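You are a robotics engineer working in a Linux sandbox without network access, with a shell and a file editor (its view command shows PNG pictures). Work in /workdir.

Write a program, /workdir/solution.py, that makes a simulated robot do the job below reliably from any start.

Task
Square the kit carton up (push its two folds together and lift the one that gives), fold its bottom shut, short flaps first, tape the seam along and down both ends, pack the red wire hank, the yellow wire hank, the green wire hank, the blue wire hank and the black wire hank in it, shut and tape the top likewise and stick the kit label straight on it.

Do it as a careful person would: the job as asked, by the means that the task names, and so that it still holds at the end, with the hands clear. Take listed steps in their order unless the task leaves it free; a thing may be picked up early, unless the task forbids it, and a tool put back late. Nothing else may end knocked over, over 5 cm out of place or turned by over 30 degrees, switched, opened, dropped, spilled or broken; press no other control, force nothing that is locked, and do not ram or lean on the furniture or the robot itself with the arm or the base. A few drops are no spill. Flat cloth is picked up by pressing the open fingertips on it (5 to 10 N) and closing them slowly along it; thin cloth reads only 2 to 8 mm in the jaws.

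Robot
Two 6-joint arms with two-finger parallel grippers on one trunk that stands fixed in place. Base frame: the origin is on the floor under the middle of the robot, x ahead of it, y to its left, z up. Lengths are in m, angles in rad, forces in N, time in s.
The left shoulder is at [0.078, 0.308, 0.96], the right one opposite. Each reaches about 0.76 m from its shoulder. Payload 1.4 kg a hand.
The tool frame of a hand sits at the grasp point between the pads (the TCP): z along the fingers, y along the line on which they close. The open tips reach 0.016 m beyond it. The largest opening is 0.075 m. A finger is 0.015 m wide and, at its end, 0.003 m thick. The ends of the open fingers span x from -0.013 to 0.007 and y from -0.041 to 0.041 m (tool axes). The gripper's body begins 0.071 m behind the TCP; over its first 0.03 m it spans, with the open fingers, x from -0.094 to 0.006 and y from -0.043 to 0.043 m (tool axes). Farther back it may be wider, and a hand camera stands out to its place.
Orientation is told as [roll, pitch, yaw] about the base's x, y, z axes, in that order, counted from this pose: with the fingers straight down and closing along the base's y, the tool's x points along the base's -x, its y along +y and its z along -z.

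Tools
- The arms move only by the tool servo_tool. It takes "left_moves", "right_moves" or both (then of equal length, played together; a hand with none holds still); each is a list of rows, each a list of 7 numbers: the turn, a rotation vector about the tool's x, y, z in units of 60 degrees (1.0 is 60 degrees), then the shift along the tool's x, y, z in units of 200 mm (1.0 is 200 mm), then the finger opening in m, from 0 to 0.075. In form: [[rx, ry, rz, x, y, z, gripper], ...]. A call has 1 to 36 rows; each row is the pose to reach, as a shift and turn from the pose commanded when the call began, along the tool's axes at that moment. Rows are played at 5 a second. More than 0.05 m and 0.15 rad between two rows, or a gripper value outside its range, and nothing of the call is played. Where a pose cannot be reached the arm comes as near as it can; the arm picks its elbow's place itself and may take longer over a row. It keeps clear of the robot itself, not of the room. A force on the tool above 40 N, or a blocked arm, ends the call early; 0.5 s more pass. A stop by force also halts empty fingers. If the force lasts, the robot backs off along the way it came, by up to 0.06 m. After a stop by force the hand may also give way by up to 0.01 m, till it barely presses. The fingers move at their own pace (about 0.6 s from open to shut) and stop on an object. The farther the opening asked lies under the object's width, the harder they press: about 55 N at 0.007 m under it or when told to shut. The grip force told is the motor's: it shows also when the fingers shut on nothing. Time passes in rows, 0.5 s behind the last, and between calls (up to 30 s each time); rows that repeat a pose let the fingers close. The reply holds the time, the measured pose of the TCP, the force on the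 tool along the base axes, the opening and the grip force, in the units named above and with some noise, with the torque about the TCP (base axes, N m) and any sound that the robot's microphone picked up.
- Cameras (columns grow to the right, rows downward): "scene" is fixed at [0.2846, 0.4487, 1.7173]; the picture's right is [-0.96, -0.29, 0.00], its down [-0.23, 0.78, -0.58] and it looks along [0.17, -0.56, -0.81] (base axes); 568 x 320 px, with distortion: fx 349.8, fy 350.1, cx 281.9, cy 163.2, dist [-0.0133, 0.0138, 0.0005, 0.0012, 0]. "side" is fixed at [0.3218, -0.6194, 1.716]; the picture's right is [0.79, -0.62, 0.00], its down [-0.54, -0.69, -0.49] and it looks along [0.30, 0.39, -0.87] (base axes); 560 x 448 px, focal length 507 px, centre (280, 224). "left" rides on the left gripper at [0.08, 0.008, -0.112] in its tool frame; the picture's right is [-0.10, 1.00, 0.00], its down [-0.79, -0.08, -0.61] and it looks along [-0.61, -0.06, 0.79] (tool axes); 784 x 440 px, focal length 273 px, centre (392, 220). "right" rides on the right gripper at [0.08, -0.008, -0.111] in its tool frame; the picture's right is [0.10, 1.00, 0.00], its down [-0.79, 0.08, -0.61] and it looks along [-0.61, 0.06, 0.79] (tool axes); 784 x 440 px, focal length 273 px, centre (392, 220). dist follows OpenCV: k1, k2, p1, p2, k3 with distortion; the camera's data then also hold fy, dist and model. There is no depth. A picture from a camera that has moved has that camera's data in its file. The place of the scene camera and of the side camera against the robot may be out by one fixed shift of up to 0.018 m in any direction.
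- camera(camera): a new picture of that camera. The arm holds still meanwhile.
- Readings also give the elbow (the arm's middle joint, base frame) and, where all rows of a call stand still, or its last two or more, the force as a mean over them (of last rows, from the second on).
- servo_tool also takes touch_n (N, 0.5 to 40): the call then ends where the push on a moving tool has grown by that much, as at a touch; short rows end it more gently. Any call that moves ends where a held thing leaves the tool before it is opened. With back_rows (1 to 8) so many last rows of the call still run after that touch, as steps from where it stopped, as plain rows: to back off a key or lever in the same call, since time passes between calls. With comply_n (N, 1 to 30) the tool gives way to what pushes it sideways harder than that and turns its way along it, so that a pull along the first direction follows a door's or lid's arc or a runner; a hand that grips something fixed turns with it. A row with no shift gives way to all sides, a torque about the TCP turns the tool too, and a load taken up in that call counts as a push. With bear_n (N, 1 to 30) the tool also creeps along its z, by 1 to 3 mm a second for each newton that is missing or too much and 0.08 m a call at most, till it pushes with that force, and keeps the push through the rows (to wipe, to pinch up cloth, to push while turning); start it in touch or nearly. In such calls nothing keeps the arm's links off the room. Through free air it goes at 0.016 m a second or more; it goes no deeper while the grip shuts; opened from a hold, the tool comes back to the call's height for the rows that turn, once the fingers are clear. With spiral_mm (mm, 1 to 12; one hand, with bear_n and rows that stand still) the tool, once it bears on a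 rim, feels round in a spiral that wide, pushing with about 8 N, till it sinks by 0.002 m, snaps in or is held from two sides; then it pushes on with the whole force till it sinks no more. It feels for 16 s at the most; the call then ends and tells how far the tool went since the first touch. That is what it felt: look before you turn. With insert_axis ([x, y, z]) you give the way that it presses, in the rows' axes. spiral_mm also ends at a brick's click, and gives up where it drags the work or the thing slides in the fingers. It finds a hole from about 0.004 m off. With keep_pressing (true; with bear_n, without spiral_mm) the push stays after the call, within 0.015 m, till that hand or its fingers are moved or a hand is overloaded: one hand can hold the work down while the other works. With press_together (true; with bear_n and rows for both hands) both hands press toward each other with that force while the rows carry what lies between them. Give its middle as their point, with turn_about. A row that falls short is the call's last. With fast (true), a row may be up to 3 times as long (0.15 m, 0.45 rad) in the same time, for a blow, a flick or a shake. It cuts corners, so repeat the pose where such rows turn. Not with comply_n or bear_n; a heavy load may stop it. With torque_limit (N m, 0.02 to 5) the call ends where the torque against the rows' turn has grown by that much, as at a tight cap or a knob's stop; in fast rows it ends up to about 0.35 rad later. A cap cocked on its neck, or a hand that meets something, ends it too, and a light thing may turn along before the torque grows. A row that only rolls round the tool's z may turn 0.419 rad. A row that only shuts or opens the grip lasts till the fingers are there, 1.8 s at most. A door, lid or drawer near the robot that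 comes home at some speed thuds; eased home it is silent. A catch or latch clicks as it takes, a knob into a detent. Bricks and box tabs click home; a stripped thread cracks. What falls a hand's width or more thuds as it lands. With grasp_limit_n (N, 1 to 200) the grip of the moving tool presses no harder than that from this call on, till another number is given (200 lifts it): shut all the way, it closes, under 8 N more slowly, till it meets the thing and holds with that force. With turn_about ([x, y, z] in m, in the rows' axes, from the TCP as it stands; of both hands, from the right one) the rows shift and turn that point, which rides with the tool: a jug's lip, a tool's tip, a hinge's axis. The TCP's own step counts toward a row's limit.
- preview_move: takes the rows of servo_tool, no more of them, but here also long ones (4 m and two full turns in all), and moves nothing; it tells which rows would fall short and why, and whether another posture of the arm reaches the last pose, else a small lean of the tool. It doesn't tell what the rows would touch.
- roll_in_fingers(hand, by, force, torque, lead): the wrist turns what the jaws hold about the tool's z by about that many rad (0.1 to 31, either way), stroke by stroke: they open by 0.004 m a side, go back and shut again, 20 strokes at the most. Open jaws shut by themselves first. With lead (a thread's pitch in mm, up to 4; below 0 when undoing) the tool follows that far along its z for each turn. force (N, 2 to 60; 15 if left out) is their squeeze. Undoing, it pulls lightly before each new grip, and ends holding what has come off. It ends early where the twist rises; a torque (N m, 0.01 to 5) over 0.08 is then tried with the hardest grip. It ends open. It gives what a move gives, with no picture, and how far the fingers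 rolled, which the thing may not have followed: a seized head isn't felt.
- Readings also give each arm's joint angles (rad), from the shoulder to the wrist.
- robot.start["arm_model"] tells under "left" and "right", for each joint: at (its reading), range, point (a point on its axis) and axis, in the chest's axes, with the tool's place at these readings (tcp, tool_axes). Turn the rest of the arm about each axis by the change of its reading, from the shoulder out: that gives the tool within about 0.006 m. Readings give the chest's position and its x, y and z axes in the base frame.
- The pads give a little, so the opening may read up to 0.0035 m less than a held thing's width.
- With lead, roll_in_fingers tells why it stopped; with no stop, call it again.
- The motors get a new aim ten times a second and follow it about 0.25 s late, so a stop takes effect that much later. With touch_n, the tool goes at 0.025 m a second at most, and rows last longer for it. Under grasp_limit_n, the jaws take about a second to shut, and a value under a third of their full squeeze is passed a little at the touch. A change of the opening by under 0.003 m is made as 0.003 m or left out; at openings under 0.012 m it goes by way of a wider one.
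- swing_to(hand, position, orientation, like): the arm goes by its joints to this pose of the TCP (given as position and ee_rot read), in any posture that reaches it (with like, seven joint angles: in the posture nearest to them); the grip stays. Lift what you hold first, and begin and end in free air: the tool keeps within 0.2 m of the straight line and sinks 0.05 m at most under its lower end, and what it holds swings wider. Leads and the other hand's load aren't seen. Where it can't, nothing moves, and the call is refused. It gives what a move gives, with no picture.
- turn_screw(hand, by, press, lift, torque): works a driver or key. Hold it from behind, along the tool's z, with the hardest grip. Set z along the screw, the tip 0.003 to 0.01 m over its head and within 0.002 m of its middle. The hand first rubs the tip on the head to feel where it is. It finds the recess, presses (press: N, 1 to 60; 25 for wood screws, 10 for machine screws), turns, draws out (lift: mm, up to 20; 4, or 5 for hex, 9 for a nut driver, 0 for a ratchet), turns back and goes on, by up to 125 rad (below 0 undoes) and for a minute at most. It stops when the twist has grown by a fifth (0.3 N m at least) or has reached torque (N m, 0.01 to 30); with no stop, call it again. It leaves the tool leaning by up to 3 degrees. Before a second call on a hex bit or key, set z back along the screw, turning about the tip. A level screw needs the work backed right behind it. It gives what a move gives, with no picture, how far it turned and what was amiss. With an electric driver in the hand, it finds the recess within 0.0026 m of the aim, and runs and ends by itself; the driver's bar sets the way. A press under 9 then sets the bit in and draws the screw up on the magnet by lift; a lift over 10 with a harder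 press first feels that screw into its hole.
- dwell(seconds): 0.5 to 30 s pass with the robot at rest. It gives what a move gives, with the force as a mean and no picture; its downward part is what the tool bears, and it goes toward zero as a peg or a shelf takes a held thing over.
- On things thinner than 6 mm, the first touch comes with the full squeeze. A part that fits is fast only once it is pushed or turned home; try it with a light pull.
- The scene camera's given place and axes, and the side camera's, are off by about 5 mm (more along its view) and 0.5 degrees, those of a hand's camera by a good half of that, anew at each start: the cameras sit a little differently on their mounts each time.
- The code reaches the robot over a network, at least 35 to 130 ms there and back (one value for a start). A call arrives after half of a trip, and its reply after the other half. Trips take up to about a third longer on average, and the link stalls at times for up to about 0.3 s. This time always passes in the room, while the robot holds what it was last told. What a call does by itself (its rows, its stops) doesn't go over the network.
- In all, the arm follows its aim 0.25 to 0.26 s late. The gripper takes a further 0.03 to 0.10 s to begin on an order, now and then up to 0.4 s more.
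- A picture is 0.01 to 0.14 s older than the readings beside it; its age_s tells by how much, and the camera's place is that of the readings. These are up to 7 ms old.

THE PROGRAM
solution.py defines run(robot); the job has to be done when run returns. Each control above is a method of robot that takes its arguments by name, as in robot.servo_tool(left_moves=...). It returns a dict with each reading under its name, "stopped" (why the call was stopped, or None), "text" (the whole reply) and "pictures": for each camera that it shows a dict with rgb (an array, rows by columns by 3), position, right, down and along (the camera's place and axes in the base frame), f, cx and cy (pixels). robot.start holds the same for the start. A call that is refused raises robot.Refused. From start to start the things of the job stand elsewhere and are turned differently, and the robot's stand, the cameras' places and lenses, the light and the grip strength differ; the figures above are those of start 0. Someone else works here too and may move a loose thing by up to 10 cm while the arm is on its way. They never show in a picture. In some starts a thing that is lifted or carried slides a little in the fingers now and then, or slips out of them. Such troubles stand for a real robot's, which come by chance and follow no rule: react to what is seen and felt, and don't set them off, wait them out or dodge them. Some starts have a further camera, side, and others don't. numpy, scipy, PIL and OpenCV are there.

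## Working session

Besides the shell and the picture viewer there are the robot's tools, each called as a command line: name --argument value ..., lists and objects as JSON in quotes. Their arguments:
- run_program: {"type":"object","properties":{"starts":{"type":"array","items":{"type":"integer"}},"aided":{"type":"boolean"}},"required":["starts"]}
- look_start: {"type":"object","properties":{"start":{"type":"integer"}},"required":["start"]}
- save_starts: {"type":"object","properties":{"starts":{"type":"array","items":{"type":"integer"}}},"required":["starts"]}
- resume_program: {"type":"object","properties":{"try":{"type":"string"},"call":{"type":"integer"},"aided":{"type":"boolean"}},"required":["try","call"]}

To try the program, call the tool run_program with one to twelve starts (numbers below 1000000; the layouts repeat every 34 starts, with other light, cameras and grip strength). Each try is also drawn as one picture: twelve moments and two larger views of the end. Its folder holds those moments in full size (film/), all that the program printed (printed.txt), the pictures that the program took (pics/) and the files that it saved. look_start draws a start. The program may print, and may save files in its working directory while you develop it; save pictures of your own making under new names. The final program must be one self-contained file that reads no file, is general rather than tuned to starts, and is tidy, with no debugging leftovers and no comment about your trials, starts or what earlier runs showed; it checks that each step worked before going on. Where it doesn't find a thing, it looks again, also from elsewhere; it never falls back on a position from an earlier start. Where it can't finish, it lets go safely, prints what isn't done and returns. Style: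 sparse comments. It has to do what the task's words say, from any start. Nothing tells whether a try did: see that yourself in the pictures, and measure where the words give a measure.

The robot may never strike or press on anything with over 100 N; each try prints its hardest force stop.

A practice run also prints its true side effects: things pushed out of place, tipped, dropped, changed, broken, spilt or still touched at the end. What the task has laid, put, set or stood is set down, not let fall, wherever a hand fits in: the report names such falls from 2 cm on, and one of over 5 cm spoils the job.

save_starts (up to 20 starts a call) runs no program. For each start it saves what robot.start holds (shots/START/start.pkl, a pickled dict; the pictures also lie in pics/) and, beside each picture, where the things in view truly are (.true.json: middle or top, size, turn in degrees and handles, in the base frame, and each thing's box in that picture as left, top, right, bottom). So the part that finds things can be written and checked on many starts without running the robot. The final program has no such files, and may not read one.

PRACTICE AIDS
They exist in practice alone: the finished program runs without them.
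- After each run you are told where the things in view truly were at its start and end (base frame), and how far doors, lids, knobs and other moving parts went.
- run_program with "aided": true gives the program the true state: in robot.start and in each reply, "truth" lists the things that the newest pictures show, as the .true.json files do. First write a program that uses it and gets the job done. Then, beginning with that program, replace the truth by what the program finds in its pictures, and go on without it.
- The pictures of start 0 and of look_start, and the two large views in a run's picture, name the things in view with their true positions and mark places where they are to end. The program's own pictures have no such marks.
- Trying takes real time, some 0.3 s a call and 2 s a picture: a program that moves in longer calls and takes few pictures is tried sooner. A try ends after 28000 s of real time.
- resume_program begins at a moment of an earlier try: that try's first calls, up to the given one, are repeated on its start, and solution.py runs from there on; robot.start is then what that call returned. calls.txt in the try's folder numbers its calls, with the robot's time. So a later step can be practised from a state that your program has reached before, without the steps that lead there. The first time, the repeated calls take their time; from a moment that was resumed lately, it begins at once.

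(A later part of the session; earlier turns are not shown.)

View /workdir/out/a.png

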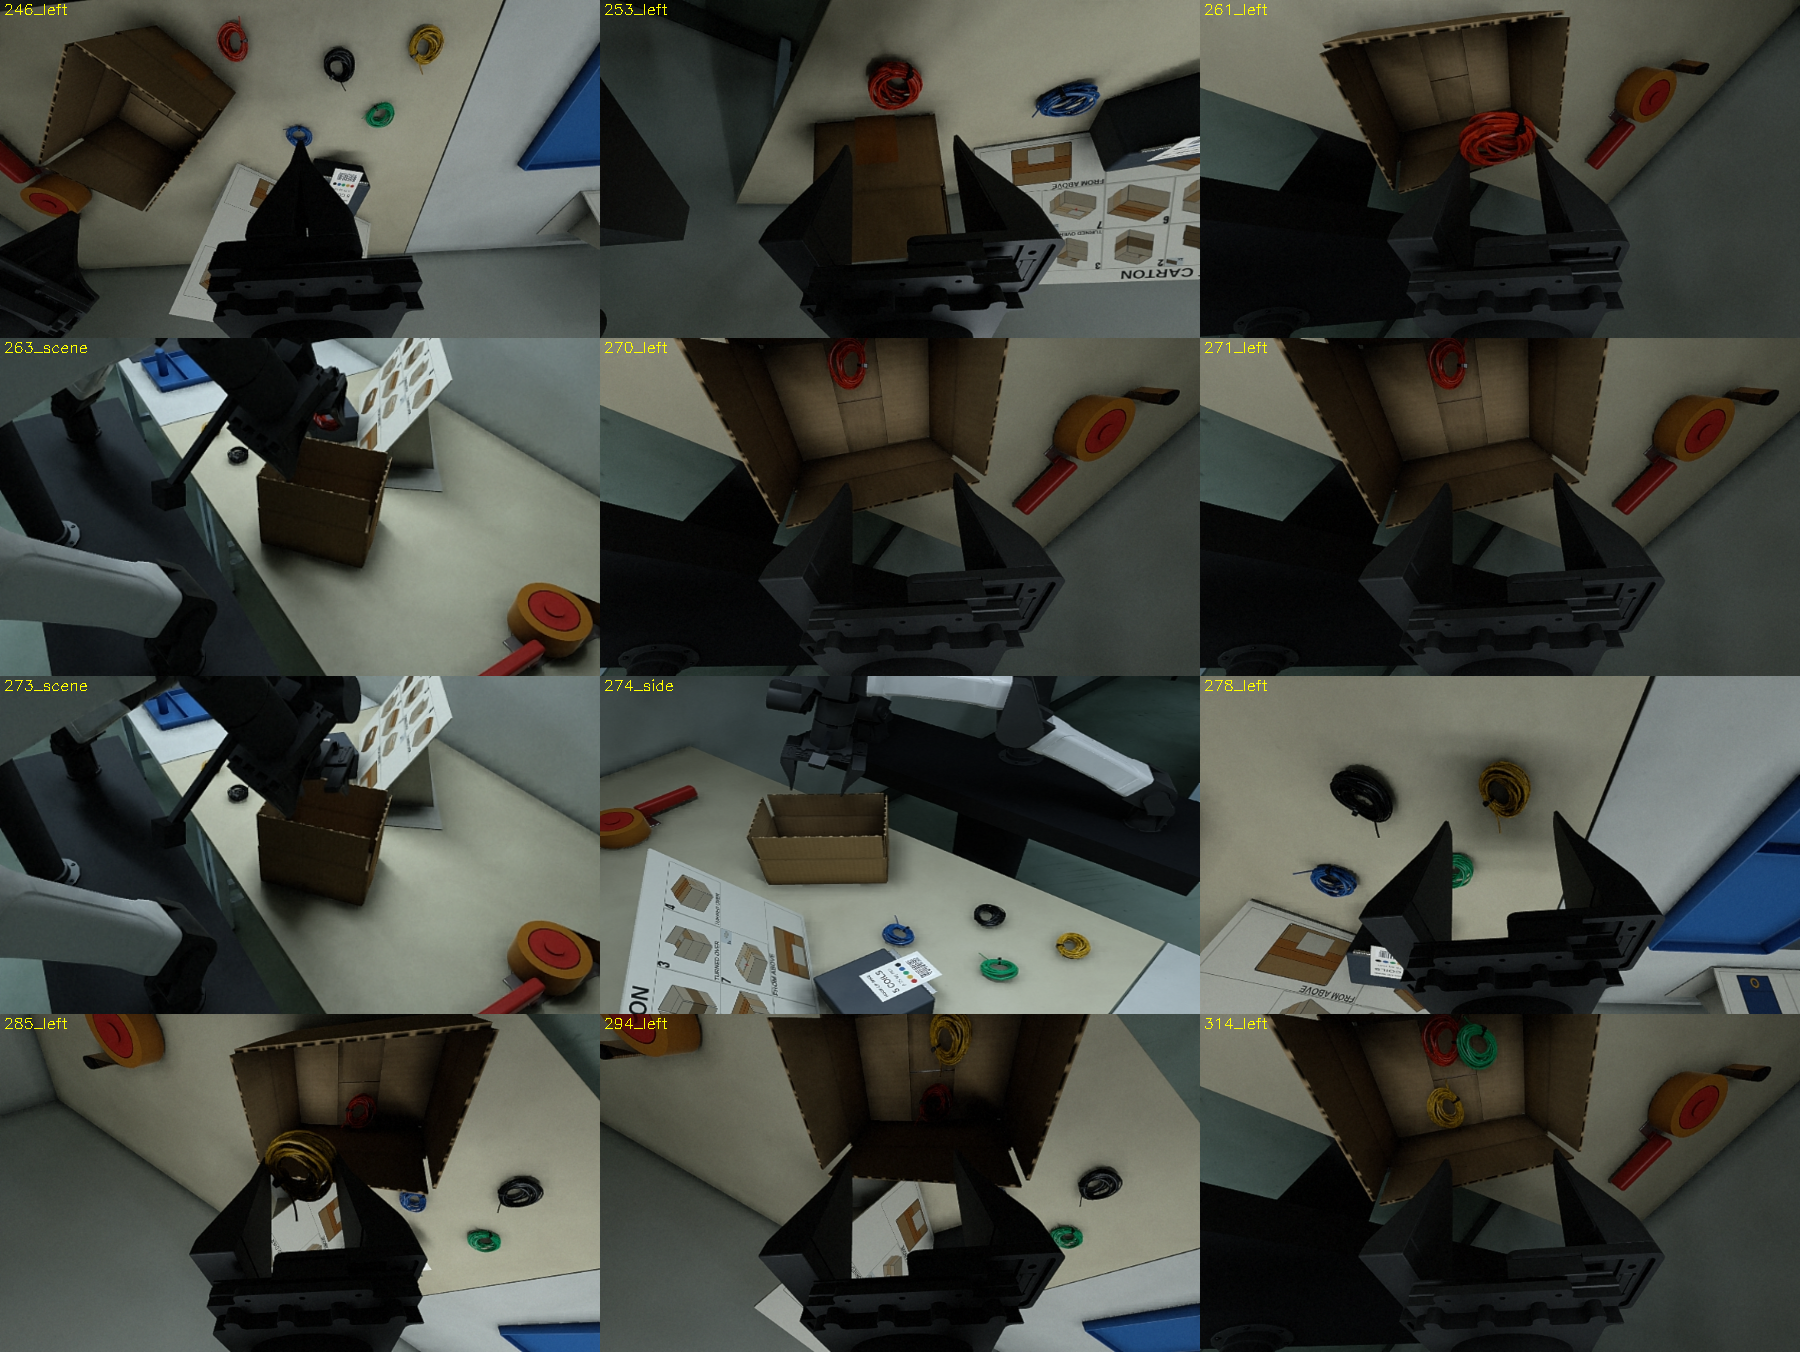

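```bash
cd /workdir; grep -n "def take_hank" -B75 -A62 solution.py | cut -c1-200
```

```text
1150-                return
1151-            shots = []
1152-        raise Failed('carton, tape gun and label are not all to be seen')
1153-
1154-    def best_place(self, wish, outline, limits=lambda p: 0):
1155-        """The place p near wish where outline(p) keeps clear of gun, feeder and leaflet, and the limits are least passed."""
1156-        places = GRID[::2, ::2][near(wish, 0.18)[::2, ::2]] + TABLE * Z
1157-        outlines = np.array([outline(p) for p in places])
1158-        lacks = sum(short_of(clearance(outlines, [thing]).min(1), 0.015) for thing in self.eyes.fixtures()) + limits(places)
1159-        return places[np.argmin(np.linalg.norm((places - wish)[:, :2], axis=1) + 8 * lacks)]
1160-
1161-    def plan(self):
1162-        """Choose where to open the carton, to stand it up (bench), to fill it (berth) and to tape it (spot)."""
1163-        front, L, R = max(self.eyes.front, 0.23), self.left, self.right
1164-        hands = np.vstack([p + (hand_points(g) - TIP) @ rot.T for p, rot, g in at_folds(flat_at(0 * X, -np.pi / 2), 0.011)]) - TABLE * Z
1165-        flat = np.vstack([sheet((0.115, 0.17)), hands[hands[:, 2] < 0.1], sheet((0.115, 0.03)) + 0.22 * Y + 0.06 * Z])
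1166-        self.opening_place = self.best_place(vec(0.45, -0.23, 0), lambda p: p + flat,
1167-                                             lambda p: short_of(p[:, 0], front + 0.09) + short_of(p[:, 1], -0.28))
1168-        box = np.array([r * az(a * np.pi / 16) for a in range(32) for r in (0.05, 0.125)])
1169-        self.bench = self.best_place(vec(0.4, -0.13, 0), lambda p: p + box, lambda p: short_of(p[:, 0], front + 0.1))
1170-        self.berth = self.best_place(vec(0.41, -0.1, 0), lambda p: p + box,
1171-                                     lambda p: short_of(p[:, 0], front + 0.1) + short_of(0.55, range_from(L, p)) / 4)
1172-        taped = np.vstack([sheet((0.11, 0.08)), sheet((0.04, 0.03)) + 0.135 * X])
1173-        self.spot = self.best_place(vec(0.46, -0.14, 0), lambda p: p + taped @ turn(Z, -heading(seam_at(R, p, True))), lambda p: (
1174-            short_of(p[:, 0], front + 0.1) + short_of(p[:, 0], 0.45) / 3 + short_of(-0.07, p[:, 1])
1175-            + 0.8 * np.abs(range_from(R, p) - 0.442) + 2 * short_of(clearance(p + 0.135 * X, self.eyes.board), 0)))
1176-
1177-    def work_area(self):
1178-        flat = self.eyes.carton
1179-        turning = wrap(-np.pi / 2 - flat.state[2])
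1180-        swept = [block(flat.origin + k * (self.opening_place - flat.origin), SAFE, az(flat.state[2] + k * turning), (0.175, 0.12))
1181-                 for k in np.linspace(0, 1, 6)]
1182-        return swept + [block(self.opening_place + 0.02 * Y, SAFE, X, (0.125, 0.19))] + [
1183-            block(p, SAFE, radius=0.125) for p in (self.bench, self.berth, self.spot)]
1184-
1185-    def hank_grip(self, hand, p, blocks):
1186-        """The hand's pose across a hank at p that keeps clearest of the blocks; None if there is none."""
1187-        options = []
1188-        for lean, angle in product((-24, -12, 0, 12, 24, 36, 44), rad(np.arange(-105, 106, 15))):
1189-            toward = turn(Z, angle) @ hand.arm.outward(p)
1190-            at, R = tip(at_height(p, TABLE + 0.005 + 0.00013 * abs(lean)) + 0.00025 * lean * toward, facing(toward, lean))[:2]
1191-            if min(hand.arm.ik(at + up * Z, R)[1] for up in (0, 0.08)) > 0.04:
1192-                free = min(room(at, R, OPEN, blocks), room(at, R, 0.035, blocks), 2 * room(at, R, OPEN, TRUNK) - 0.02, 0.021)
1193-                if free > -0.004:
1194-                    options.append((free - 0.003 * abs(angle) - 0.0002 * abs(lean) - 0.003 * (lean < 0 or lean > 30), at, R))
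1195-        return max(options, key=lambda o: o[0])[1:] if options else None
1196-
1197-    def find_hank(self, colour, hand):
1198-        """Look for it from where the hand is; then from elsewhere, which gives False."""
1199-        eyes = self.eyes
1200-        if eyes.see_hank(colour, [hand.side]):
1201-            return True
1202-        for left, right in (((0.45, 0.25), (0.5, -0.1)), ((0.6, 0.1), (0.6, -0.25)), ((0.35, 0.05), (0.4, -0.35))):
1203-            if eyes.see_hank(colour, eyes.fix):
1204-                return False
1205-            self.fly({h: self.gaze(h, at_height(p, TABLE), 0.32) for h, p in zip(self.hands, (left, right))})
1206-        if eyes.see_hank(colour, eyes.fix):
1207-            return False
1208-        raise Failed(f'the {colour} hank is not to be seen')
1209-
1210-    def drag(self, hand, p, force, blocks, height):
1211-        """Drag the thing whose top is at p nearer under a fingertip, and look at it there."""
1212-        options = []
1213-        for angle, roll in product(rad([0, -20, 20, -40, 40]), (1, -1)):
1214-            out = turn(Z, angle) @ hand.arm.outward(p)
1215-            pose = tip(p + 0.01 * out, tool_axes(leaning(out, 54), x=roll * hand.sign * cross(Z, out)))[:2]
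1216-            lacks = short_of(room(*pose, 0, blocks), 0.01) + short_of(hand.arm.ik(*pose)[1], 0.03)
1217-            options.append((lacks + 0.003 * abs(angle) + 0.002 * (roll < 0), out, pose[1]))
1218-        _, out, R = min(options, key=lambda o: o[0])
1219-        self.over(hand, *tip(p - 0.06 * out, R, 0)[:3], height)
1220-        self.land({hand: (p + 0.01 * out, R, 0)})
1221-        self.rig.move({hand: [tip(p - back * out - 0.006 * Z, R, 0, -force * (Z + slip * out)) for back, slip in ((-0.006, 0), (0.08, 0.2))]}, step=0.01)
1222-        self.rig.go(hand, hand.p + 0.06 * Z)
1223-        self.fly({hand: self.gaze(hand, p - 0.05 * out, 0.22)}, height)
1224-
1225:    def take_hank(self, colour, height):
1226-        """Grip it, with the left hand if that reaches it; gives the hand."""
1227-        rig, eyes, (L, R) = self.rig, self.eyes, self.hands
1228-        end = []
1229-        for attempt in range(10):
1230-            seen = eyes.hanks[colour]
1231-            hand, other = (L, R) if range_from(L, seen) < max(0.62, range_from(R, seen)) else (R, L)
1232-            if other.p[2] < height or (other.p - seen)[1] * other.sign < 0.25:
1233-                self.make_way(other, seen, height)
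1234-            grip = self.hank_grip(hand, seen, eyes.blocks(colour) + end)
1235-            if not grip:
1236-                self.drag(hand, at_height(seen, TABLE + 0.024), 2, eyes.blocks(colour), height)
1237-                self.find_hank(colour, hand)
1238-                continue
1239-            p, rot = grip
1240-            lookout = p + 0.07 * Z - 0.045 * rot[:, 2] * LEVEL
1241-            self.over(hand, lookout, rot, OPEN, height)
1242-            rig.go(hand, lookout)
1243-            rig.settle(hand)
1244-            sure = self.find_hank(colour, hand) or attempt > 2 and norm(hand.p - lookout) < 0.01
1245-            if not sure or norm(eyes.hanks[colour] - seen) > 0.02:
1246-                continue
1247-            p = p + (eyes.hanks[colour] - seen) * LEVEL
1248-            if not end:
1249-                end = eyes.views[hand.side].wire_end(colour, eyes.hanks[colour])
1250-                if room(p, rot, OPEN, end) < 0.016:
1251-                    continue
1252-            rig.go(hand, p + 0.03 * Z, step=0.02)
1253-            rig.settle(hand)
1254-            rig.go(hand, p, step=0.012)
1255-            rig.go(hand, g=0, hold=6, grasp_limit_n=GENTLE)
1256-            if THINNEST < hand.opening < 0.03 or hand.opening > 0.042:
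1257-                rig.go(hand, p + 0.04 * Z)
1258-                if hand.opening > THINNEST:
1259-                    return hand
1260-                rig.go(hand, p + 0.01 * Z)
1261-            rig.go(hand, g=OPEN, hold=2)
1262-            rig.go(hand, p + 0.07 * Z, grasp_limit_n=FULL)
1263-            self.find_hank(colour, hand)
1264-            end = []
1265-        raise Failed(f'the {colour} hank cannot be gripped')
1266-
1267-    def parking_place(self, hand, colour, area):
1268-        eyes, L = self.eyes, self.left
1269-        places = GRID[::2, ::2].reshape(-1, 3) + HANK_Z * Z
1270-        x, y = places.T[:2]
1271-        lacks = (short_of(clearance(places, area), 0.04) + short_of(x, max(eyes.front + 0.04, 0.29)) + short_of(eyes.side - 0.04, y)
1272-                 + short_of(0.6, range_from(hand, places)) + short_of(0.6, range_from(L, places)) + short_of(range_from(L, places), 0.25))
1273-        crowding = short_of(clearance(places, eyes.blocks(colour)), 0.065) + 0.3 * short_of(np.linalg.norm(places - self.berth, axis=1), 0.22)
1274-        return places[np.argmin(30 * lacks + 10 * crowding + np.linalg.norm(places - eyes.hanks[colour], axis=1) + 2 * short_of(0.45, range_from(L, places)))]
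1275-
1276-    def park(self, hand, colour, area, height):
1277-        """Set the held hank down outside the area, near the left hand, or else where it was. True if it is parked."""
1278-        rig, eyes = self.rig, self.eyes
1279-        wanted = self.parking_place(hand, colour, area)
1280-        for place in (wanted, eyes.hanks[colour]):
1281-            grip = self.hank_grip(hand, place, eyes.blocks(colour))
1282-            if not grip:
1283-                continue
1284-            if hand is self.right:
1285-                self.make_way(self.left, place, height)
1286-            p, R = grip
1287-            self.over(hand, p, R, None, height)
```

```bash
cd /workdir; grep -n "class Rig" -A190 solution.py | cut -c1-200
```

```text
238:class Rig:
239-    def __init__(self, robot):
240-        self.robot = robot
241-        self.left, self.right = self.hands = Hand('left', robot.start), Hand('right', robot.start)
242-        self.heard = ''
243-
244-    def call(self, name, **args):
245-        reply = getattr(self.robot, name)(**args)
246-        if 'left_position' in reply:
247-            self.left.read(reply)
248-            self.right.read(reply)
249-        self.heard += str(reply.get('heard', ''))
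250-        return reply
251-
252-    def play(self, plans, **options):
253-        """plans: {hand: [(joint command, opening), ...]}. True if all of it was played."""
254-        rows = {h: [] for h in plans}
255-        last = {h: h.command for h in plans}
256-        for i in range(len(next(iter(plans.values())))):
257-            aim = {h: np.clip(plan[i][0], Q_LOW + 0.01, Q_HIGH - 0.01) for h, plan in plans.items()}
258-            n = int(max(steps_between(h.told.tcp(last[h]), h.told.tcp(aim[h]), 0.046, 0.14) for h in plans)) + 1
259-            for h in plans:
260-                rows[h] += [(last[h] + (aim[h] - last[h]) * (k + 1) / n, plans[h][i][1]) for k in range(n)]
261-            last = aim
262-        total = len(next(iter(rows.values())))
263-        size = int(np.ceil(total / np.ceil(total / 36)))
264-        for first in range(0, total, size):
265-            moves = {}
266-            for h in plans:
267-                p0, R0 = h.told.tcp(h.command)
268-                poses = [(*h.told.tcp(q), g) for q, g in rows[h][first:first + size]]
269-                moves[h.side + '_moves'] = [np.r_[log_rot(R0.T @ R) * 3 / np.pi, R0.T @ (p - p0) * 5, g].tolist()
270-                                            for p, R, g in poses]
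271-            idle = {h: h.q for h in self.hands if h not in plans}
272-            reply = self.call('servo_tool', **moves, **options)
273-            for h in plans:
274-                h.command, h.g = rows[h][first:first + size][-1]
275-            if reply['stopped']:
276-                for h in self.hands:
277-                    h.resync(idle.get(h))
278-                return False
279-            if 'out of reach' in reply['text']:
280-                for h in plans:
281-                    h.resync()
282-                    self.swing(h, h.pos, h.rot)
283-                return False
284-        return True
285-
286-    def move(self, paths, step=0.03, swing=0.12, hold=1, **options):
287-        """paths: {hand: [(p, R, g[, push]), ...]}, played together; None keeps a value."""
288-        poses = {h: [(h.p, h.R, h.g, h.push)] for h in paths}
289-        for i in range(max(map(len, paths.values()))):
290-            legs = {}
291-            for h, path in paths.items():
292-                a = poses[h][-1]
293-                b = path[i] if i < len(path) else a
294-                push = np.r_[b[3], np.zeros(6)][:6] if len(b) > 3 and b[3] is not None else np.zeros(6)
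295-                legs[h] = a, (*(old if new is None else new for old, new in zip(a[:3], b)), push)
296-            n = max(1, int(np.ceil(max(steps_between(a, b, step, swing) for a, b in legs.values()) - 1e-6)))
297-            for h, (a, b) in legs.items():
298-                poses[h] += [blend(a, b, (k + 1) / n) for k in range(n)]
299-        poses = {h: [(p, h.arm.eased(p, R), *rest) for p, R, *rest in v[1:]] for h, v in poses.items()}
300-        solved = {h: [h.arm.ik(*pose[:2]) for pose in v] for h, v in poses.items()}
301-        for h, v in solved.items():
302-            for (_, margin), pose in zip(v, poses[h]):
303-                if margin < -0.03:
304-                    raise Failed(f'the {h.side} hand cannot reach {pose[0].round(2)}')
305-        plans = {h: [] for h in paths}
306-        for h, v in solved.items():
307-            for (q, margin), (p, R, g, push) in zip(v, poses[h]):
308-                friction = h.friction(q)
309-                h.slack = np.clip(h.slack + 6 * (q - h.goal), -friction, friction)
310-                h.goal, h.p, h.R, h.push = q, p, R, push
311-                plans[h].append((q + h.slack + h.sag(q, push), g))
312-            plans[h] += plans[h][-1:] * hold
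313-        return self.play(plans, **options)
314-
315-    def travel(self, paths, **options):
316-        """Like move, but by the joints from waypoint to waypoint, which keeps them within their ranges."""
317-        dense = {h: [] for h in paths}
318-        last = {h: (h.p, h.R) for h in paths}
319-        for i in range(max(map(len, paths.values()))):
320-            legs = {}
321-            for h, path in paths.items():
322-                p, R, g = path[min(i, len(path) - 1)][:3]
323-                p, R = last[h][0] if p is None else p, last[h][1] if R is None else R
324-                legs[h] = h.arm.ik(*last[h])[0], h.arm.ik(p, h.arm.eased(p, R))[0], g
325-                last[h] = h.arm.tcp(legs[h][1])
326-            n = int(max(max(steps_between(h.arm.tcp(a), last[h], 0.034, 0.11), np.abs(b - a).max() / 0.2)
327-                        for h, (a, b, g) in legs.items())) + 1
328-            for h, (a, b, g) in legs.items():
329-                dense[h] += [(*h.arm.tcp(a + (b - a) * (k + 1) / n), g) for k in range(n)]
330-        done = self.move(dense, step=0.045, swing=0.14, **options)
331-        for h in paths:
332-            if not h.exact:
333-                self.swing(h, h.p, h.R)
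334-        return done
335-
336-    def go(self, hand, p=None, R=None, g=None, push=None, **options):
337-        return self.move({hand: [(p, R, g, push)]}, **options)
338-
339-    def settle(self, *hands, tol=0.003, tries=2):
340-        """In free air, correct the command till the readings meet the goal."""
341-        for h in hands:
342-            if not h.exact:
343-                self.swing(h, h.p, h.R)
344-        for _ in range(tries):
345-            plans = {}
346-            for h in hands:
347-                if steps_between((h.pos, h.rot), (h.p, h.R), tol, 8 * tol) > 1:
348-                    miss, friction = h.goal - h.q, 0.9 * h.friction(h.goal)
349-                    lag = h.command - h.q - h.sag(h.goal)
350-                    h.slack = np.where(miss > 0.003, np.maximum(lag, friction),
351-                                       np.where(miss < -0.003, np.minimum(lag, -friction), h.slack))
352-                    plans[h] = [(h.goal + h.slack + h.sag(h.goal), h.g)] * 2
353-            if not plans:
354-                return
355-            self.play(plans)
356-
357-    def swing(self, hand, p, R):
358-        q = hand.arm.ik(p, R)[0]
359-        position, axes = hand.told.tcp(q)
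360-        try:
361-            reply = self.call('swing_to', hand=hand.side, position=position.tolist(), orientation=to_rpy(axes).tolist())
362-        except self.robot.Refused:
363-            return
364-        hand.resync()
365-        if not reply['stopped']:
366-            hand.p, hand.R, hand.goal, hand.command, hand.exact = p, R, q, q, True
367-
368-
369-# ---- Vision
370-
371-LONG, WIDE, HIGH, FLAP, BOARD = 0.2, 0.14, 0.091, 0.071, 0.0036
372-HANK_Z, LABEL_Z = TABLE + 0.011, TABLE + 0.075
373-COLOURS = 'red', 'yellow', 'green', 'blue', 'black'
374-BACKLASH = 0.002
375-HAND_SPREAD = np.r_[[0.0025] * 3, [0.005] * 3, rad([0.45, 0.5, 0.5, 3, 3, 3]), [0.003] * 3]
376-FIXED_SPREAD = np.repeat([0.009, 0.008], 3)
377-CELL = 0.005
378-GRID = np.stack(np.meshgrid(np.arange(0.1, 0.9, CELL), np.arange(-0.8, 0.45, CELL), [0], indexing='ij'), -1)[:, :, 0]
379-PATCH = np.stack(np.meshgrid(*[np.linspace(-0.055, 0.055, 111)] * 2, [0]), -1)[:, :, 0]
380-CORNERS = np.array([(a, b, c) for a in (-1, 1) for b in (-1, 1) for c in (-1, 1)])
381-
382-
383-def disc(r):
384-    return cv2.getStructuringElement(cv2.MORPH_ELLIPSE, (2 * r + 1, 2 * r + 1))
385-
386-
387-def morph(mask, how, r):
388-    return cv2.morphologyEx(mask.astype('u1'), how, disc(r)) > 0
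389-
390-
391-def blur(a, sigma):
392-    return cv2.GaussianBlur(a.astype('f4'), (0, 0), sigma)
393-
394-
395-def fit(misses, x, scale, rounds=2):
396-    """Least squares that gives little weight to misses over scale; x counts in spreads from the guess."""
397-    for _ in range(rounds):
398-        r, step = misses(x), 0 * x
399-        J = np.column_stack([misses(x + 0.001 * e) - r for e in np.eye(len(x))]) * 1000
400-        for _ in range(6):
401-            weighed = J.T / (1 + ((r + J @ step) / scale) ** 2)
402-            step = -np.linalg.solve(weighed @ J + np.eye(len(x)), weighed @ r + x)
403-        x = x + step
404-    return x, np.abs(misses(x))
405-
406-
407-def mount(side):
408-    """Place and axes of a hand's camera in its tool frame."""
409-    s = SIDES[side]
410-    return vec(0.0803, 0.0078 * s, -0.1113), tool_axes(vec(-0.6093, -0.0597 * s, 0.7906), x=vec(-0.0995 * s, 0.995, 0))
411-
412-
413-class View:
414-    """One picture: where its camera stood, and its pixels sorted by colour against the bare table's."""
415-
416-    def __init__(self, name, picture, tint=None, lag=0):
417-        self.name = name
418-        self.told = vec(*picture['position']), np.array([picture[k] for k in ('right', 'down', 'along')], float).T
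419-        self.at, self.axes = self.told
420-        if name in SIDES:
421-            place, axes = mount(name)
422-            R = self.axes @ axes.T
423-            self.q = Arm(name).ik(self.at - R @ place, R)[0] - lag
424-        self.f = vec(picture['f'], picture.get('fy', picture['f']))
425-        self.centre = vec(picture['cx'], picture['cy']) - 0.5
426-        self.dist = vec(*picture.get('dist', np.zeros(5)))
427-        self.size = vec(*picture['rgb'].shape[1::-1])
428-        rgb = blur(picture['rgb'], 0.8)
```

```bash
cd /workdir; cat > dev/p2.py <<'E'
import sys,cv2,numpy as np,glob,os,json
ims=[]
for run in sys.argv[1:]:
    fs=sorted(glob.glob(f'/workdir/runs/{run}/pics/*.png'))
    names=[os.path.basename(f)[:-4].split('_') for f in fs]
    nums={int(n):c for n,c in names if int(n)>0}
    row=[]
    lone=[n for n in sorted(nums) if nums[n]=='left' and nums.get(n+1)!='right' and n>200]
    for n in lone:
        nxt=[m for m in sorted(nums) if m>n]
        if len(nxt)>1 and nums[nxt[0]]=='left' and nums.get(nxt[0]+1)=='right' and 6<=nxt[0]-n<=11:
            im=cv2.imread(f'/workdir/runs/{run}/pics/{nxt[0]:03d}_left.png')[110:300,280:500]
            im=np.clip(im*(110/ max(30,np.percentile(im,80))),0,255).astype('u1')
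            cv2.putText(im,f'{run[-3:]}:{nxt[0]}',(3,14),0,.5,(0,255,255),1); row.append(im)
    ims+=row[:7]+[np.zeros((190,220,3),'u1')]*0
while len(ims)%10: ims.append(np.zeros_like(ims[0]))
cv2.imwrite('/workdir/out/a.png',np.vstack([np.hstack(ims[i:i+10]) for i in range(0,len(ims),10)]))
E
python dev/p2.py $(cd runs; ls -d 110_start*)
```

```text
(no output)
```

View /workdir/out/a.png

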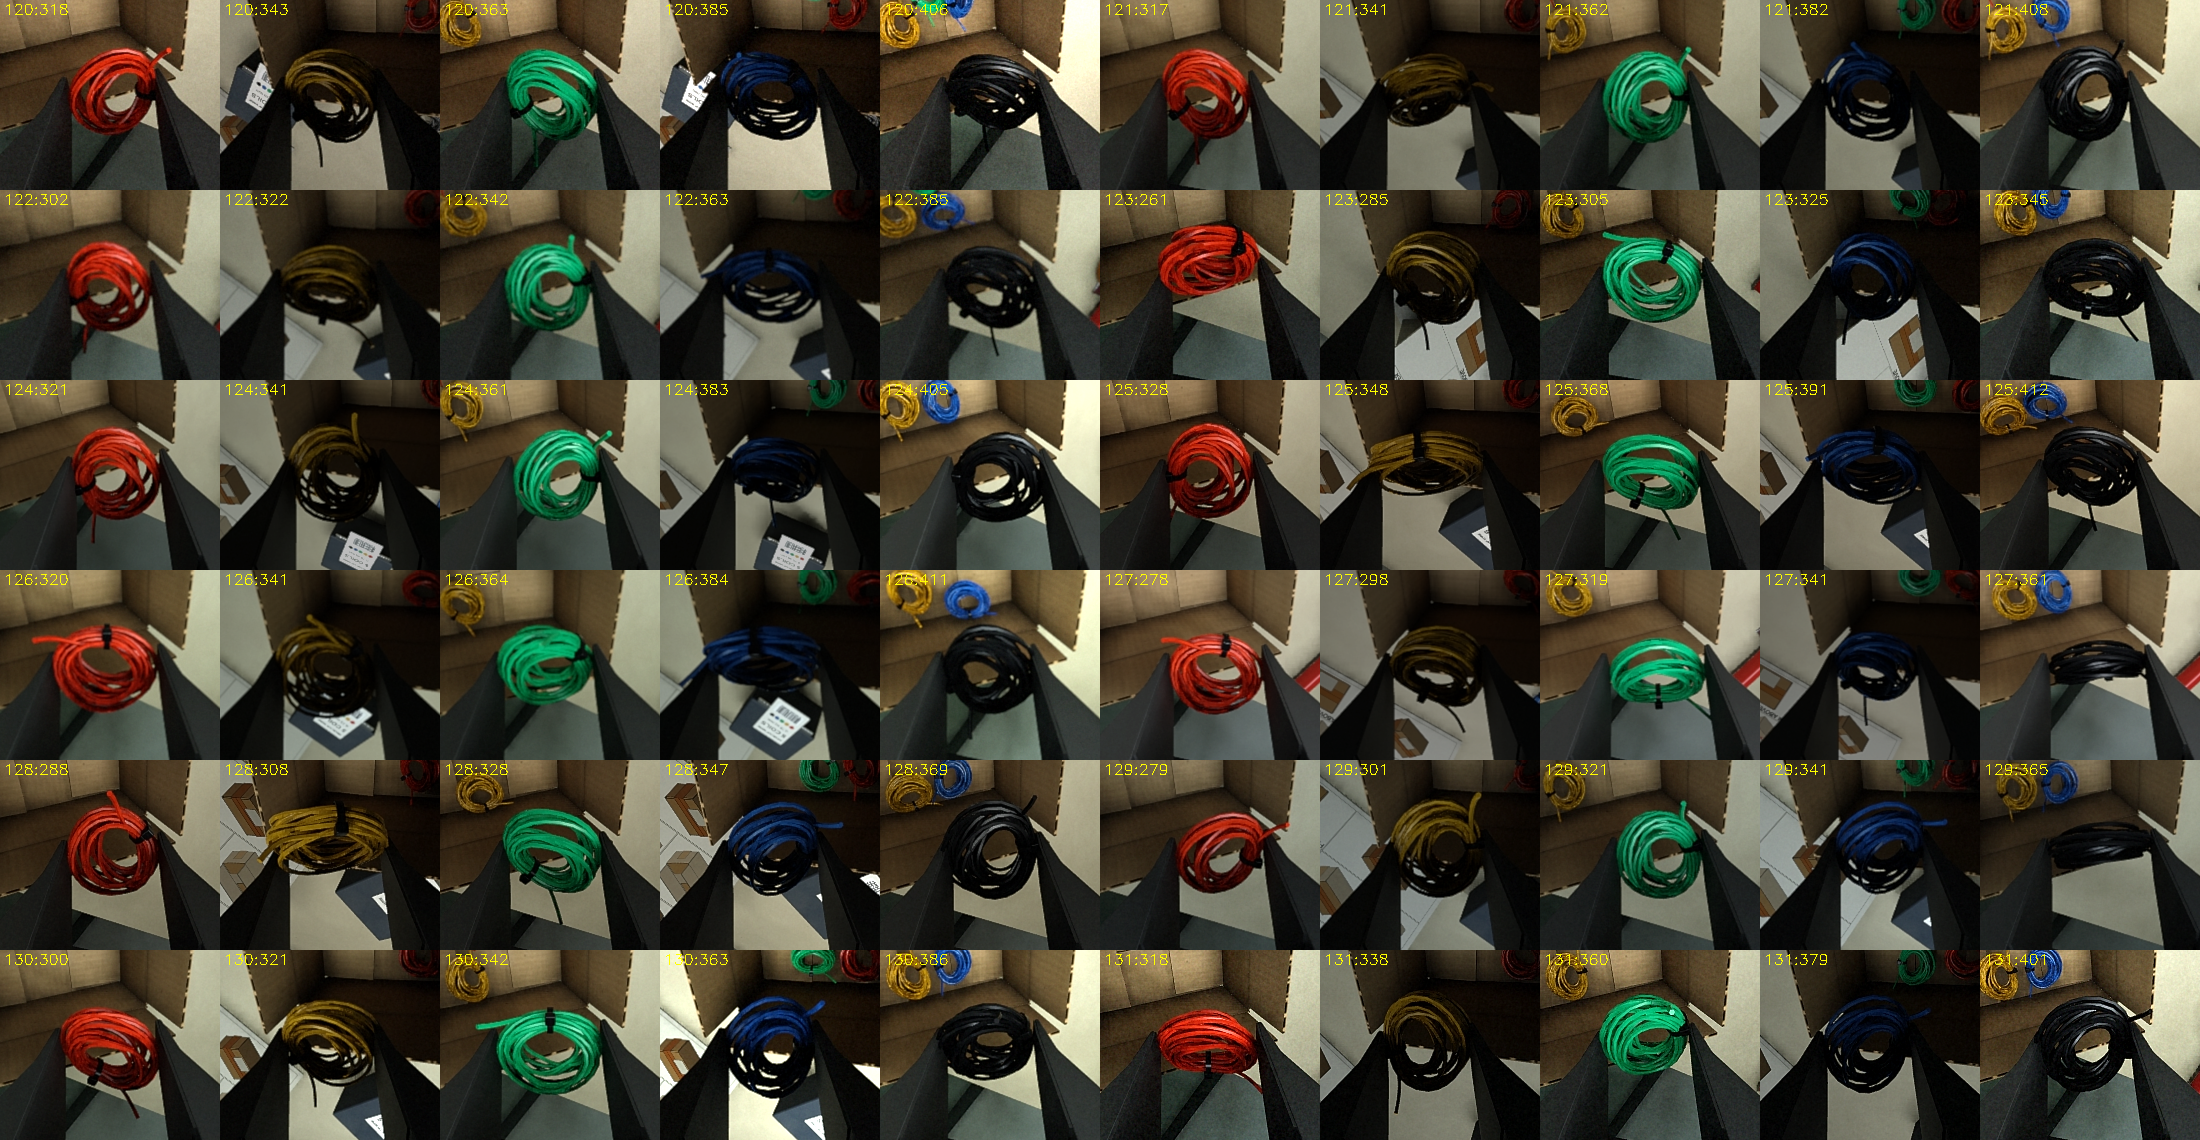

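```bash
cd /workdir; cat runs/110_start123/pics/253_left.json; echo; grep -n "def see_hank" -A45 solution.py | cut -c1-200; grep -n "def hank" -A40 solution.py | sed -n 1,75p | cut -c1-200; ls shots | tr '\n' ' '
```

```text
{"position": [0.2092, 0.1523, 0.8712], "right": [0.7651, 0.6408, 0.0633], "down": [0.0919, -0.206, 0.9742], "along": [0.6373, -0.7395, -0.2166], "f": 273.4, "cx": 392.0, "cy": 220.0, "age_s": 0.03}
966:    def see_hank(self, colour, cameras):
967-        beside = self.carton.parts(self.carton.state) + [self.label.feeder()]
968-        found = [p for view in self.look(*cameras) for uv, p in view.hanks(colour, beside)
969-                 if self.front < p[0] < 0.8 and -0.65 < p[1] < self.side and clearance(p, self.board) > 0]
970-        if found:
971-            self.hanks[colour] = min(found, key=lambda p: norm(p - self.hanks.get(colour, found[0])))
972-        return bool(found)
973-
974-    def survey(self, shots):
975-        """Calibrate cameras and arms on the things that lie about, and map the table. True if the views agree."""
976-        self.fix = {name: np.zeros(15 if name in SIDES else 6) for name in [*SIDES, *self.fixed]}
977-        self.tint, self.hanks = {}, {}
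978-        tints = [(shot[0], self.view(*shot).tint) for shot in shots]
979-        self.tint = {name: np.median([t for n, t in tints if n == name], 0) for name in self.fix}
980-        views = [self.view(*shot) for shot in shots]
981-        self.adjust(views, self.sight_hanks(views, 0.05), [], 16)
982-        sightings = self.sight_hanks(views, 0.02)
983-        self.carton = self.find_flat(views)
984-        self.adjust(views, sightings, [self.carton], 12)
985-        self.face_flat(views, self.carton)
986-        self.adjust(views, sightings, [self.carton], 5)
987-        self.gun, self.label = self.find_gun(views), self.find_label(views)
988-        error = self.adjust(views, sightings, [self.carton, self.gun, self.label], 3)
989-        if error > 1.3 or not all(self.borne_out(copy(m).refine(views, [2]), views, 0.55 * m.most) for m in (self.carton, self.gun, self.label)):
990-            return False
991-        for hand in self.rig.hands:
992-            hand.calibrate(self.fix[hand.side][6:].copy())
993-        self.map_table(views)
994-        return True
995-
996-
997-# ---- The job
998-
999-TIP = vec(-0.003, 0, 0.016)
1000-SAFE, THINNEST = 0.96, 0.012
1001-GENTLE, FULL = 14, 200
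1002-ROLLER, GRIP = vec(0.105, -0.062, 0.028), vec(-0.095, -0.026, 0.026)
1003-SLOTS = (-0.027, 0.038, 0.035), (-0.027, -0.038, 0.035), (0.03, 0.038, 0.035), (0.03, -0.038, 0.035), (0, 0.02, 0.052)
1004-SURVEY = {'left': [(-0.5, 0.5, 1.1, 1.3, 0.1, -0.7), (0, 0.4, 1.6, 1.3, 0.7, 0.3), (-0.8, -0.2, 2.1, 0.5, -0.3, 0.8),
1005-                   (-0.3, 0.6, 1.2, 1.2, 0.4, 1.5), (-0.8, 0.1, 1.8, 1.2, -0.4, 1.7)],
1006-          'right': [(0.3, 0.6, 1.2, 1.3, -0.1, 0.2), (0.4, 0.1, 1.9, 1.1, 0.2, 1), (-0.4, -0.1, 2, 1.4, -0.8, 1.9),
1007-                    (0.2, 0.5, 1.6, 1.2, -0.9, -0.1), (0.5, 0, 1.9, 0.4, 0.4, -1.1)]}
1008-
1009-
1010-def tip(p, R, g=None, push=None, finger=0):
1011-    """Waypoint with the fingertips' middle at p, or the tip of the finger on that side of the tool's y."""
508:    def hanks(self, colour, beside=()):
509-        """Pixel and place of each coil of that colour in full view that lies free, or beside these convex parts."""
510-        known = self.silhouette(beside)
511-        # in the hand's shadow, yellow wire and card look alike
512-        own = self.masks[colour] | self.masks['card'] & (colour == 'yellow' and self.close)
513-        own = morph(own & ~(known & (colour in ('yellow', 'black'))), cv2.MORPH_CLOSE, 1)
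514-        labels, stats, middles = cv2.connectedComponentsWithStats(own.astype('u1'))[1:]
515-        found = []
516-        for i in np.flatnonzero(stats[1:, 4] > 30) + 1:
517-            p = self.on_level(middles[i], HANK_Z)
518-            ray = p - self.at
519-            if not (0.1 < p[0] < 0.9 and -0.8 < p[1] < 0.6 and -ray[2] > 0.4 * norm(ray)
520-                    and 0.025 < stats[i, 2:4].max() * self.depth(p) / self.f[0] < 0.16):
521-                continue
522-            uv = self.project(p + PATCH)
523-            body = morph(self.sample(labels, uv) == i, cv2.MORPH_OPEN, 1)
524-            body = morph(morph(body, cv2.MORPH_CLOSE, 4), cv2.MORPH_OPEN, 3).astype('u1')
525-            if body.sum() < 400:
526-                continue
527-            body = cv2.fillConvexPoly(body, cv2.convexHull(cv2.findNonZero(body)), 1) > 0
528-            if not 1100 < body.sum() < 5000 or self.sample(self.masks[colour], uv[body]).mean() < 0.12:
529-                continue
530-            ring = uv[morph(body, cv2.MORPH_DILATE, 9) & ~morph(body, cv2.MORPH_DILATE, 4)]
531-            hidden, (shade, share) = self.sample(known, ring), (0.12, 0.8) if self.close or beside else (0.28, 0.93)
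532-            lit = (hidden | (self.sample(self.bright, ring) > shade)) & self.inside(ring)
533-            bare = hidden | self.sample(self.masks['bare'], ring) | self.close
534-            middle, radius = cv2.minEnclosingCircle(PATCH[body][:, :2].astype('f4'))
535-            if lit.mean() > share and bare.mean() > 0.5 and hidden.mean() < 0.5 and body.sum() > 1.5e6 * radius ** 2:
536-                p = p + (vec(*middle, 0) if hidden.mean() > 0.1 else PATCH[body].mean(0))
537-                found.append((self.project(p), p))
538-        return found
539-
540-    def wire_end(self, colour, p):
541-        """The loose end that sticks out of the coil at p, if it shows, as a block."""
542-        spots, reach = p + 0.005 * Z + PATCH, np.linalg.norm(PATCH, axis=-1)
543-        own, shade = self.shows(colour, spots), self.sample(self.bright, self.project(spots))
544-        coil, card = (morph(morph(mask, cv2.MORPH_OPEN, 3), cv2.MORPH_DILATE, 3)
545-                      for mask in (morph(own, cv2.MORPH_CLOSE, 3) & (reach < 0.04), self.shows('card', spots)))
546-        lines = (own | (shade < 0.85 * cv2.morphologyEx(shade, cv2.MORPH_CLOSE, disc(3)))) & ~coil & ~card
547-        joined = cv2.connectedComponents((lines | coil).astype('u1'))[1]
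548-        thin = PATCH[lines & np.isin(joined, joined[coil]) & (reach > 0.032) & (reach < 0.05)]
--
900:    def hank_blocks(self, but=None):
901-        return [block(p, TABLE + 0.026, radius=0.026) for colour, p in self.hanks.items() if colour != but]
902-
903-    def blocks(self, but):
904-        sticky = block(self.label.origin, LABEL_Z + 0.004, self.label.along(), (0.045, 0.028), 0.008)
905-        return self.hank_blocks(but) + self.carton.blocks() + self.fixtures() + [sticky]
906-
907-    def map_table(self, views):
908-        """Its front and left edges, and the line behind the carton up to which it is free."""
909-        free = sum(view.plain().astype(int) for view in views) >= 4
910-        xs, ys = GRID[:, 0, 0], GRID[0, :, 1]
911-        self.front = np.percentile(xs[free[:, (ys > -0.4) & (ys < 0.2)].argmax(0)], 25) - 0.018
912-        self.side = np.percentile(ys[::-1][free[(xs > self.front + 0.03) & (xs < 0.6), ::-1].argmax(1)], 75) + 0.018
913-        self.board = []
914-        cells = GRID + TABLE * Z
915-        known = (clearance(cells, self.hank_blocks() + self.fixtures()) < 0.05) | (clearance(cells, self.carton.blocks()) < 0.02)
916-        taken = morph(~free & ~known, cv2.MORPH_OPEN, 2) & (GRID[..., 0] > self.front + 0.25)
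917-        taken[-1] = True
918-        feet = np.c_[xs[taken.argmax(0)], ys + 0.17][np.abs(ys + 0.17) < 0.15]
919-        back, angle = max((np.percentile(feet @ (1, np.tan(a)), 10), a) for a in rad(np.arange(-20, 21, 4)))
920-        self.board = [block(vec(back + 0.012, -0.17, 0) + 0.15 * az(angle), TABLE + 0.1, az(angle), (0.15, 0.25))]
921-
922-    def borne_out(self, model, views, most=None):
923-        misfit = model.misfit(views)
924-        return model.support > model.least and max(misfit) < (most or model.most)
925-
926-    def see_carton(self, guess, turns=(0,), most=None):
927-        """Fit the carton as it is expected; True if the pictures bear that out."""
928-        views, self.carton = self.look(), guess
929-        found = copy(guess).search(views, turns).refine(views)
930-        if not self.borne_out(found, views, most):
931-            return False
932-        self.carton = found
0 1 10 11 12 13 14 15 16 17 18 19 2 20 21 22 23 24 25 26 27 28 29 3 30 31 32 33 4 5 6 7 8 9 
```

View /workdir/runs/110_start123/pics/253_left.png

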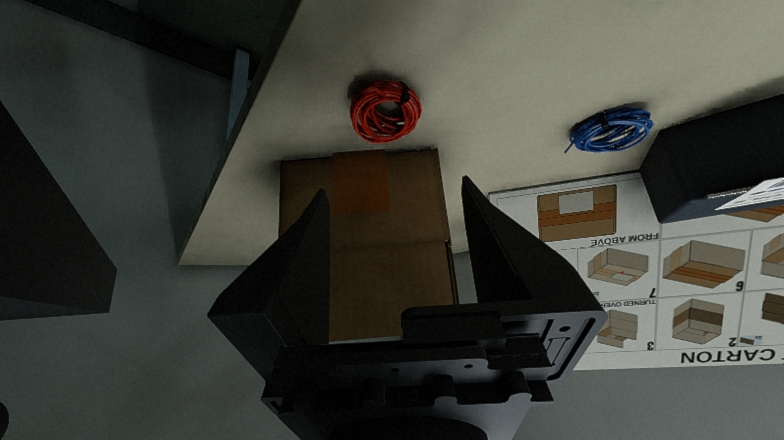

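save_starts --starts '[123]'

```text
shots/123: start.pkl, pics/000_scene.true.json, pics/000_right.true.json, pics/000_left.true.json, pics/000_side.true.json
```

```bash
cd /workdir; cat > dev/p3.py <<'E'
import sys,cv2,numpy as np,glob,os,json
ims=[]
for run in sys.argv[1:]:
    f=cv2.imread(f'/workdir/runs/{run}/film.png')
    im=f[620:980]
    cv2.putText(im,run,(3,14),0,.6,(0,255,255),2)
    ims.append(cv2.resize(im,(1024,288)))
cv2.imwrite('/workdir/out/a.png',np.vstack([np.hstack(ims[i:i+2]) for i in range(0,len(ims),2)]))
E
python dev/p3.py $(cd runs; ls -d 110_start*); grep -n "def tape" -A95 solution.py | cut -c1-190
```

```text
1746:    def tape_far_half(self, push):
1747-        """Stick the end on the far wall, roll up it and onto the seam. True if tape is heard to run off there."""
1748-        rig, box, L, R, s = self.rig, self.eyes.carton, self.left, self.right, self.lid()[1]
1749-        self.trim = 0
1750-        rig.move({R: [self.roller_pose(0.13, -0.066, 17)]}, step=0.02)
1751-        rig.settle(R)
1752-        self.hold_down(0.35)
1753-        self.roll((0.112, -0.066, 17), (0.112, -0.066, 17, 0, -push, -0.004), step=0.006, hold=3)
1754-        self.roll((0.112, -0.03, 20, -1.5, -push))
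1755-        box.state[:2] += np.clip(self.roller()[0] - 0.112, -0.05, 0) * s[:2]
1756-        held = L.pos
1757-        self.roll((0.112, -0.018, 21, -2), (0.115, 0.012, 25), (0.096, 0.012, 25))
1758-        self.trim = 0
1759-        heard = self.roll((0.094, 0.003, 25, 3), (0.09, 0, 25, 7, 0, 0.002))
1760-        if self.roller()[2] < -0.012:
1761-            return False
1762-        heard += self.roll((0.07, 0, 26, 7, -2), (0.045, 0, 29, 7, -2), (0.042, 0, 29, 7, 0))
1763-        box.state[:2] += (L.pos - held) @ s * s[:2]
1764-        return 'rip' in heard
1765-
1766:    def tape_near_half(self, push):
1767-        """Make way with the left hand, roll on and down the near wall, and tip the blade in."""
1768-        rig, L, R = self.rig, self.left, self.right
1769-        rig.move({L: [self.bar(-0.015, 0.022), self.bar(0.05, 0.022), self.bar(0.05, 0.004), self.bar(0.05, 0, 3)]}, step=0.015)
1770-        self.hold_down()
1771-        self.roll((0.01, 0, 33, 7, -2))
1772-        self.roll((-0.03, 0, 39, 7, -2))
1773-        self.roll((-0.075, 0, 46, 7, -2))
1774-        edge = -0.125
1775-        self.roll((-0.095, 0, 49, 4, -2), (edge, 0.002, 50, 0, -1.5))
1776-        while self.roller()[0] > -0.124 and edge > -0.15:
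1777-            edge -= 0.007
1778-            self.roll((edge, 0.002, 50, 0, -1.5))
1779-        rig.move({L: [self.bar(0.05, 0.02), self.bar(0, 0.02, along=-0.02), self.bar(0, 0.004, along=-0.02), self.bar(0, 0, 3, -0.02)]}, step=0.015)
1780-        self.hold_down(-0.3)
1781-        self.trim = 0
1782-        self.roll((edge + 0.003, -0.022, 50, 2, -1), (-0.112, -0.026, 50, 2, 1, 0.003), (-0.112, -0.028, 50, 1, push - 1, 0.008))
1783-        for up in (-0.046, -0.068):
1784-            self.roll((-0.112, up, 50, 2, push, 0.008))
1785-        for tilt in (38, 33, 28):
1786-            if 'snap' in self.roll((-0.112, -0.068, tilt, 0, push - 1, -0.006), swing=0.04, hold=2):
1787-                break
1788-        rig.move({R: [self.roller_pose(-0.135, -0.062, 38), self.roller_pose(-0.135, 0.03, 30)]}, step=0.02)
1789-        self.let_go_of_lid()
1790-
1791-    def tail_tint(self, view, end):
1792-        """How much redder that end wall is under the seam than beside it."""
1793-        c, s, w = self.lid()
1794-        wall = np.array([[c + 0.1 * end * s + b * w - d * Z for d in np.linspace(0.015, 0.033, 12)] for b in np.linspace(-0.05, 0.05, 41)])
1795-        redness = view.sample(view.redness, view.project(wall)).mean(1)
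1796-        return redness[16:25].mean() - np.percentile(redness, 25)
1797-
1798-    def seam_taped(self):
1799-        """True if the lid is shut and tape shows all along the seam."""
1800-        eyes, (L, R), (c, s, w) = self.eyes, self.hands, self.lid()
1801-        self.fly({R: (c - 0.17 * s - 0.04 * w + 0.1 * Z, facing(s, 10), OPEN), L: self.gaze(L, c + 0.06 * w)}, c[2] + 0.08)
1802-        if not eyes.see_carton(eyes.carton):
1803-            return False
1804-        c, s, w = self.lid()
1805-        seam = np.array([c + a * s + b * w for a in np.linspace(-0.09, 0.09, 19) for b in (-0.008, 0.008)])
1806-        covered = np.any([view.shows('tape', seam) for view in eyes.views.values()], 0).mean()
1807-        return covered > 0.9
1808-
1809-    def ends_taped(self):
1810-        """True if the tape also shows down both end walls."""
1811-        rig, eyes, (L, R), (c, s, w) = self.rig, self.eyes, self.hands, self.lid()
1812-        if self.tail_tint(eyes.views['right'], -1) < 0.14:
1813-            return False
1814-        sidelong = tool_axes(leaning(turn(Z, rad(67)) @ s, 74), x=s) @ turn(Z, rad(28))
1815-        above = c + 0.07 * s - 0.04 * w + 0.13 * Z, sidelong, 0
1816-        rig.travel({L: [self.home(L)], R: [above, (c + 0.18 * s + 0.075 * Z, sidelong, 0)]}, hold=2)
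1817-        view = eyes.look('right')[0]
1818-        rig.travel({R: [above, self.home(R)]})
1819-        return self.tail_tint(view, 1) > 0.05
1820-
1821-    def seal(self):
1822-        rig, eyes, L, R = self.rig, self.eyes, self.left, self.right
1823-        shut = False
1824-        for push in (6, 6.5, 7, 7, 7):
1825-            self.take_gun()
1826-            if self.tape_far_half(push):
1827-                self.tape_near_half(push)
1828-                self.put_gun_back()
1829-                if self.seam_taped():
1830-                    shut = True
1831-                    if self.ends_taped():
1832-                        return
1833-            else:
1834-                self.roll((self.roller()[0] + 0.005, 0.04, 28), step=0.02)
1835-                self.put_gun_back()
1836-                if eyes.see_carton(eyes.carton, most=0.35) and norm(eyes.carton.origin - self.spot) < 0.025:
1837-                    continue
1838-                self.let_go_of_lid()
1839-            if shut:
1840-                self.overlook(eyes.carton.origin, 0.27)
1841-                self.locate()
1842-                self.carry_box(self.spot, seam_at(R, self.spot, eyes.carton.sealed), exactly=True)
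1843-                self.fly({L: self.bar(-0.015, 0.06), R: self.home(R)}, self.hinge_height() + 0.08)
1844-                rig.move({L: [self.bar(-0.015, 0.005), self.bar(-0.015, 0, 3)]}, step=0.015)
1845-                self.hold_down()
1846-            else:
1847-                self.find_flaps([5, 7], (45, 10))
1848-                self.fold_long()
1849-        raise Failed('the tape does not lie as it should')
1850-
1851-    def tip_over(self):
1852-        """Hang the box between two fingertips, so that it swings onto its far end wall, and set it down."""
1853-        rig, eyes = self.rig, self.eyes
1854-
1855-        def through(*steps, **options):
1856-            rig.move({h: [at_wall(h, middle, ahead, *more) for middle, *more in steps] for h in self.hands}, **options)
1857-        for _ in range(5):
1858-            if eyes.carton.rest == 'on end':
1859-                return
1860-            c, ahead, across = self.lid()
1861-            if not self.confirm({h: at_wall(h, c - 0.06 * ahead + 0.05 * Z, ahead, 0.06) for h in self.hands}):
```

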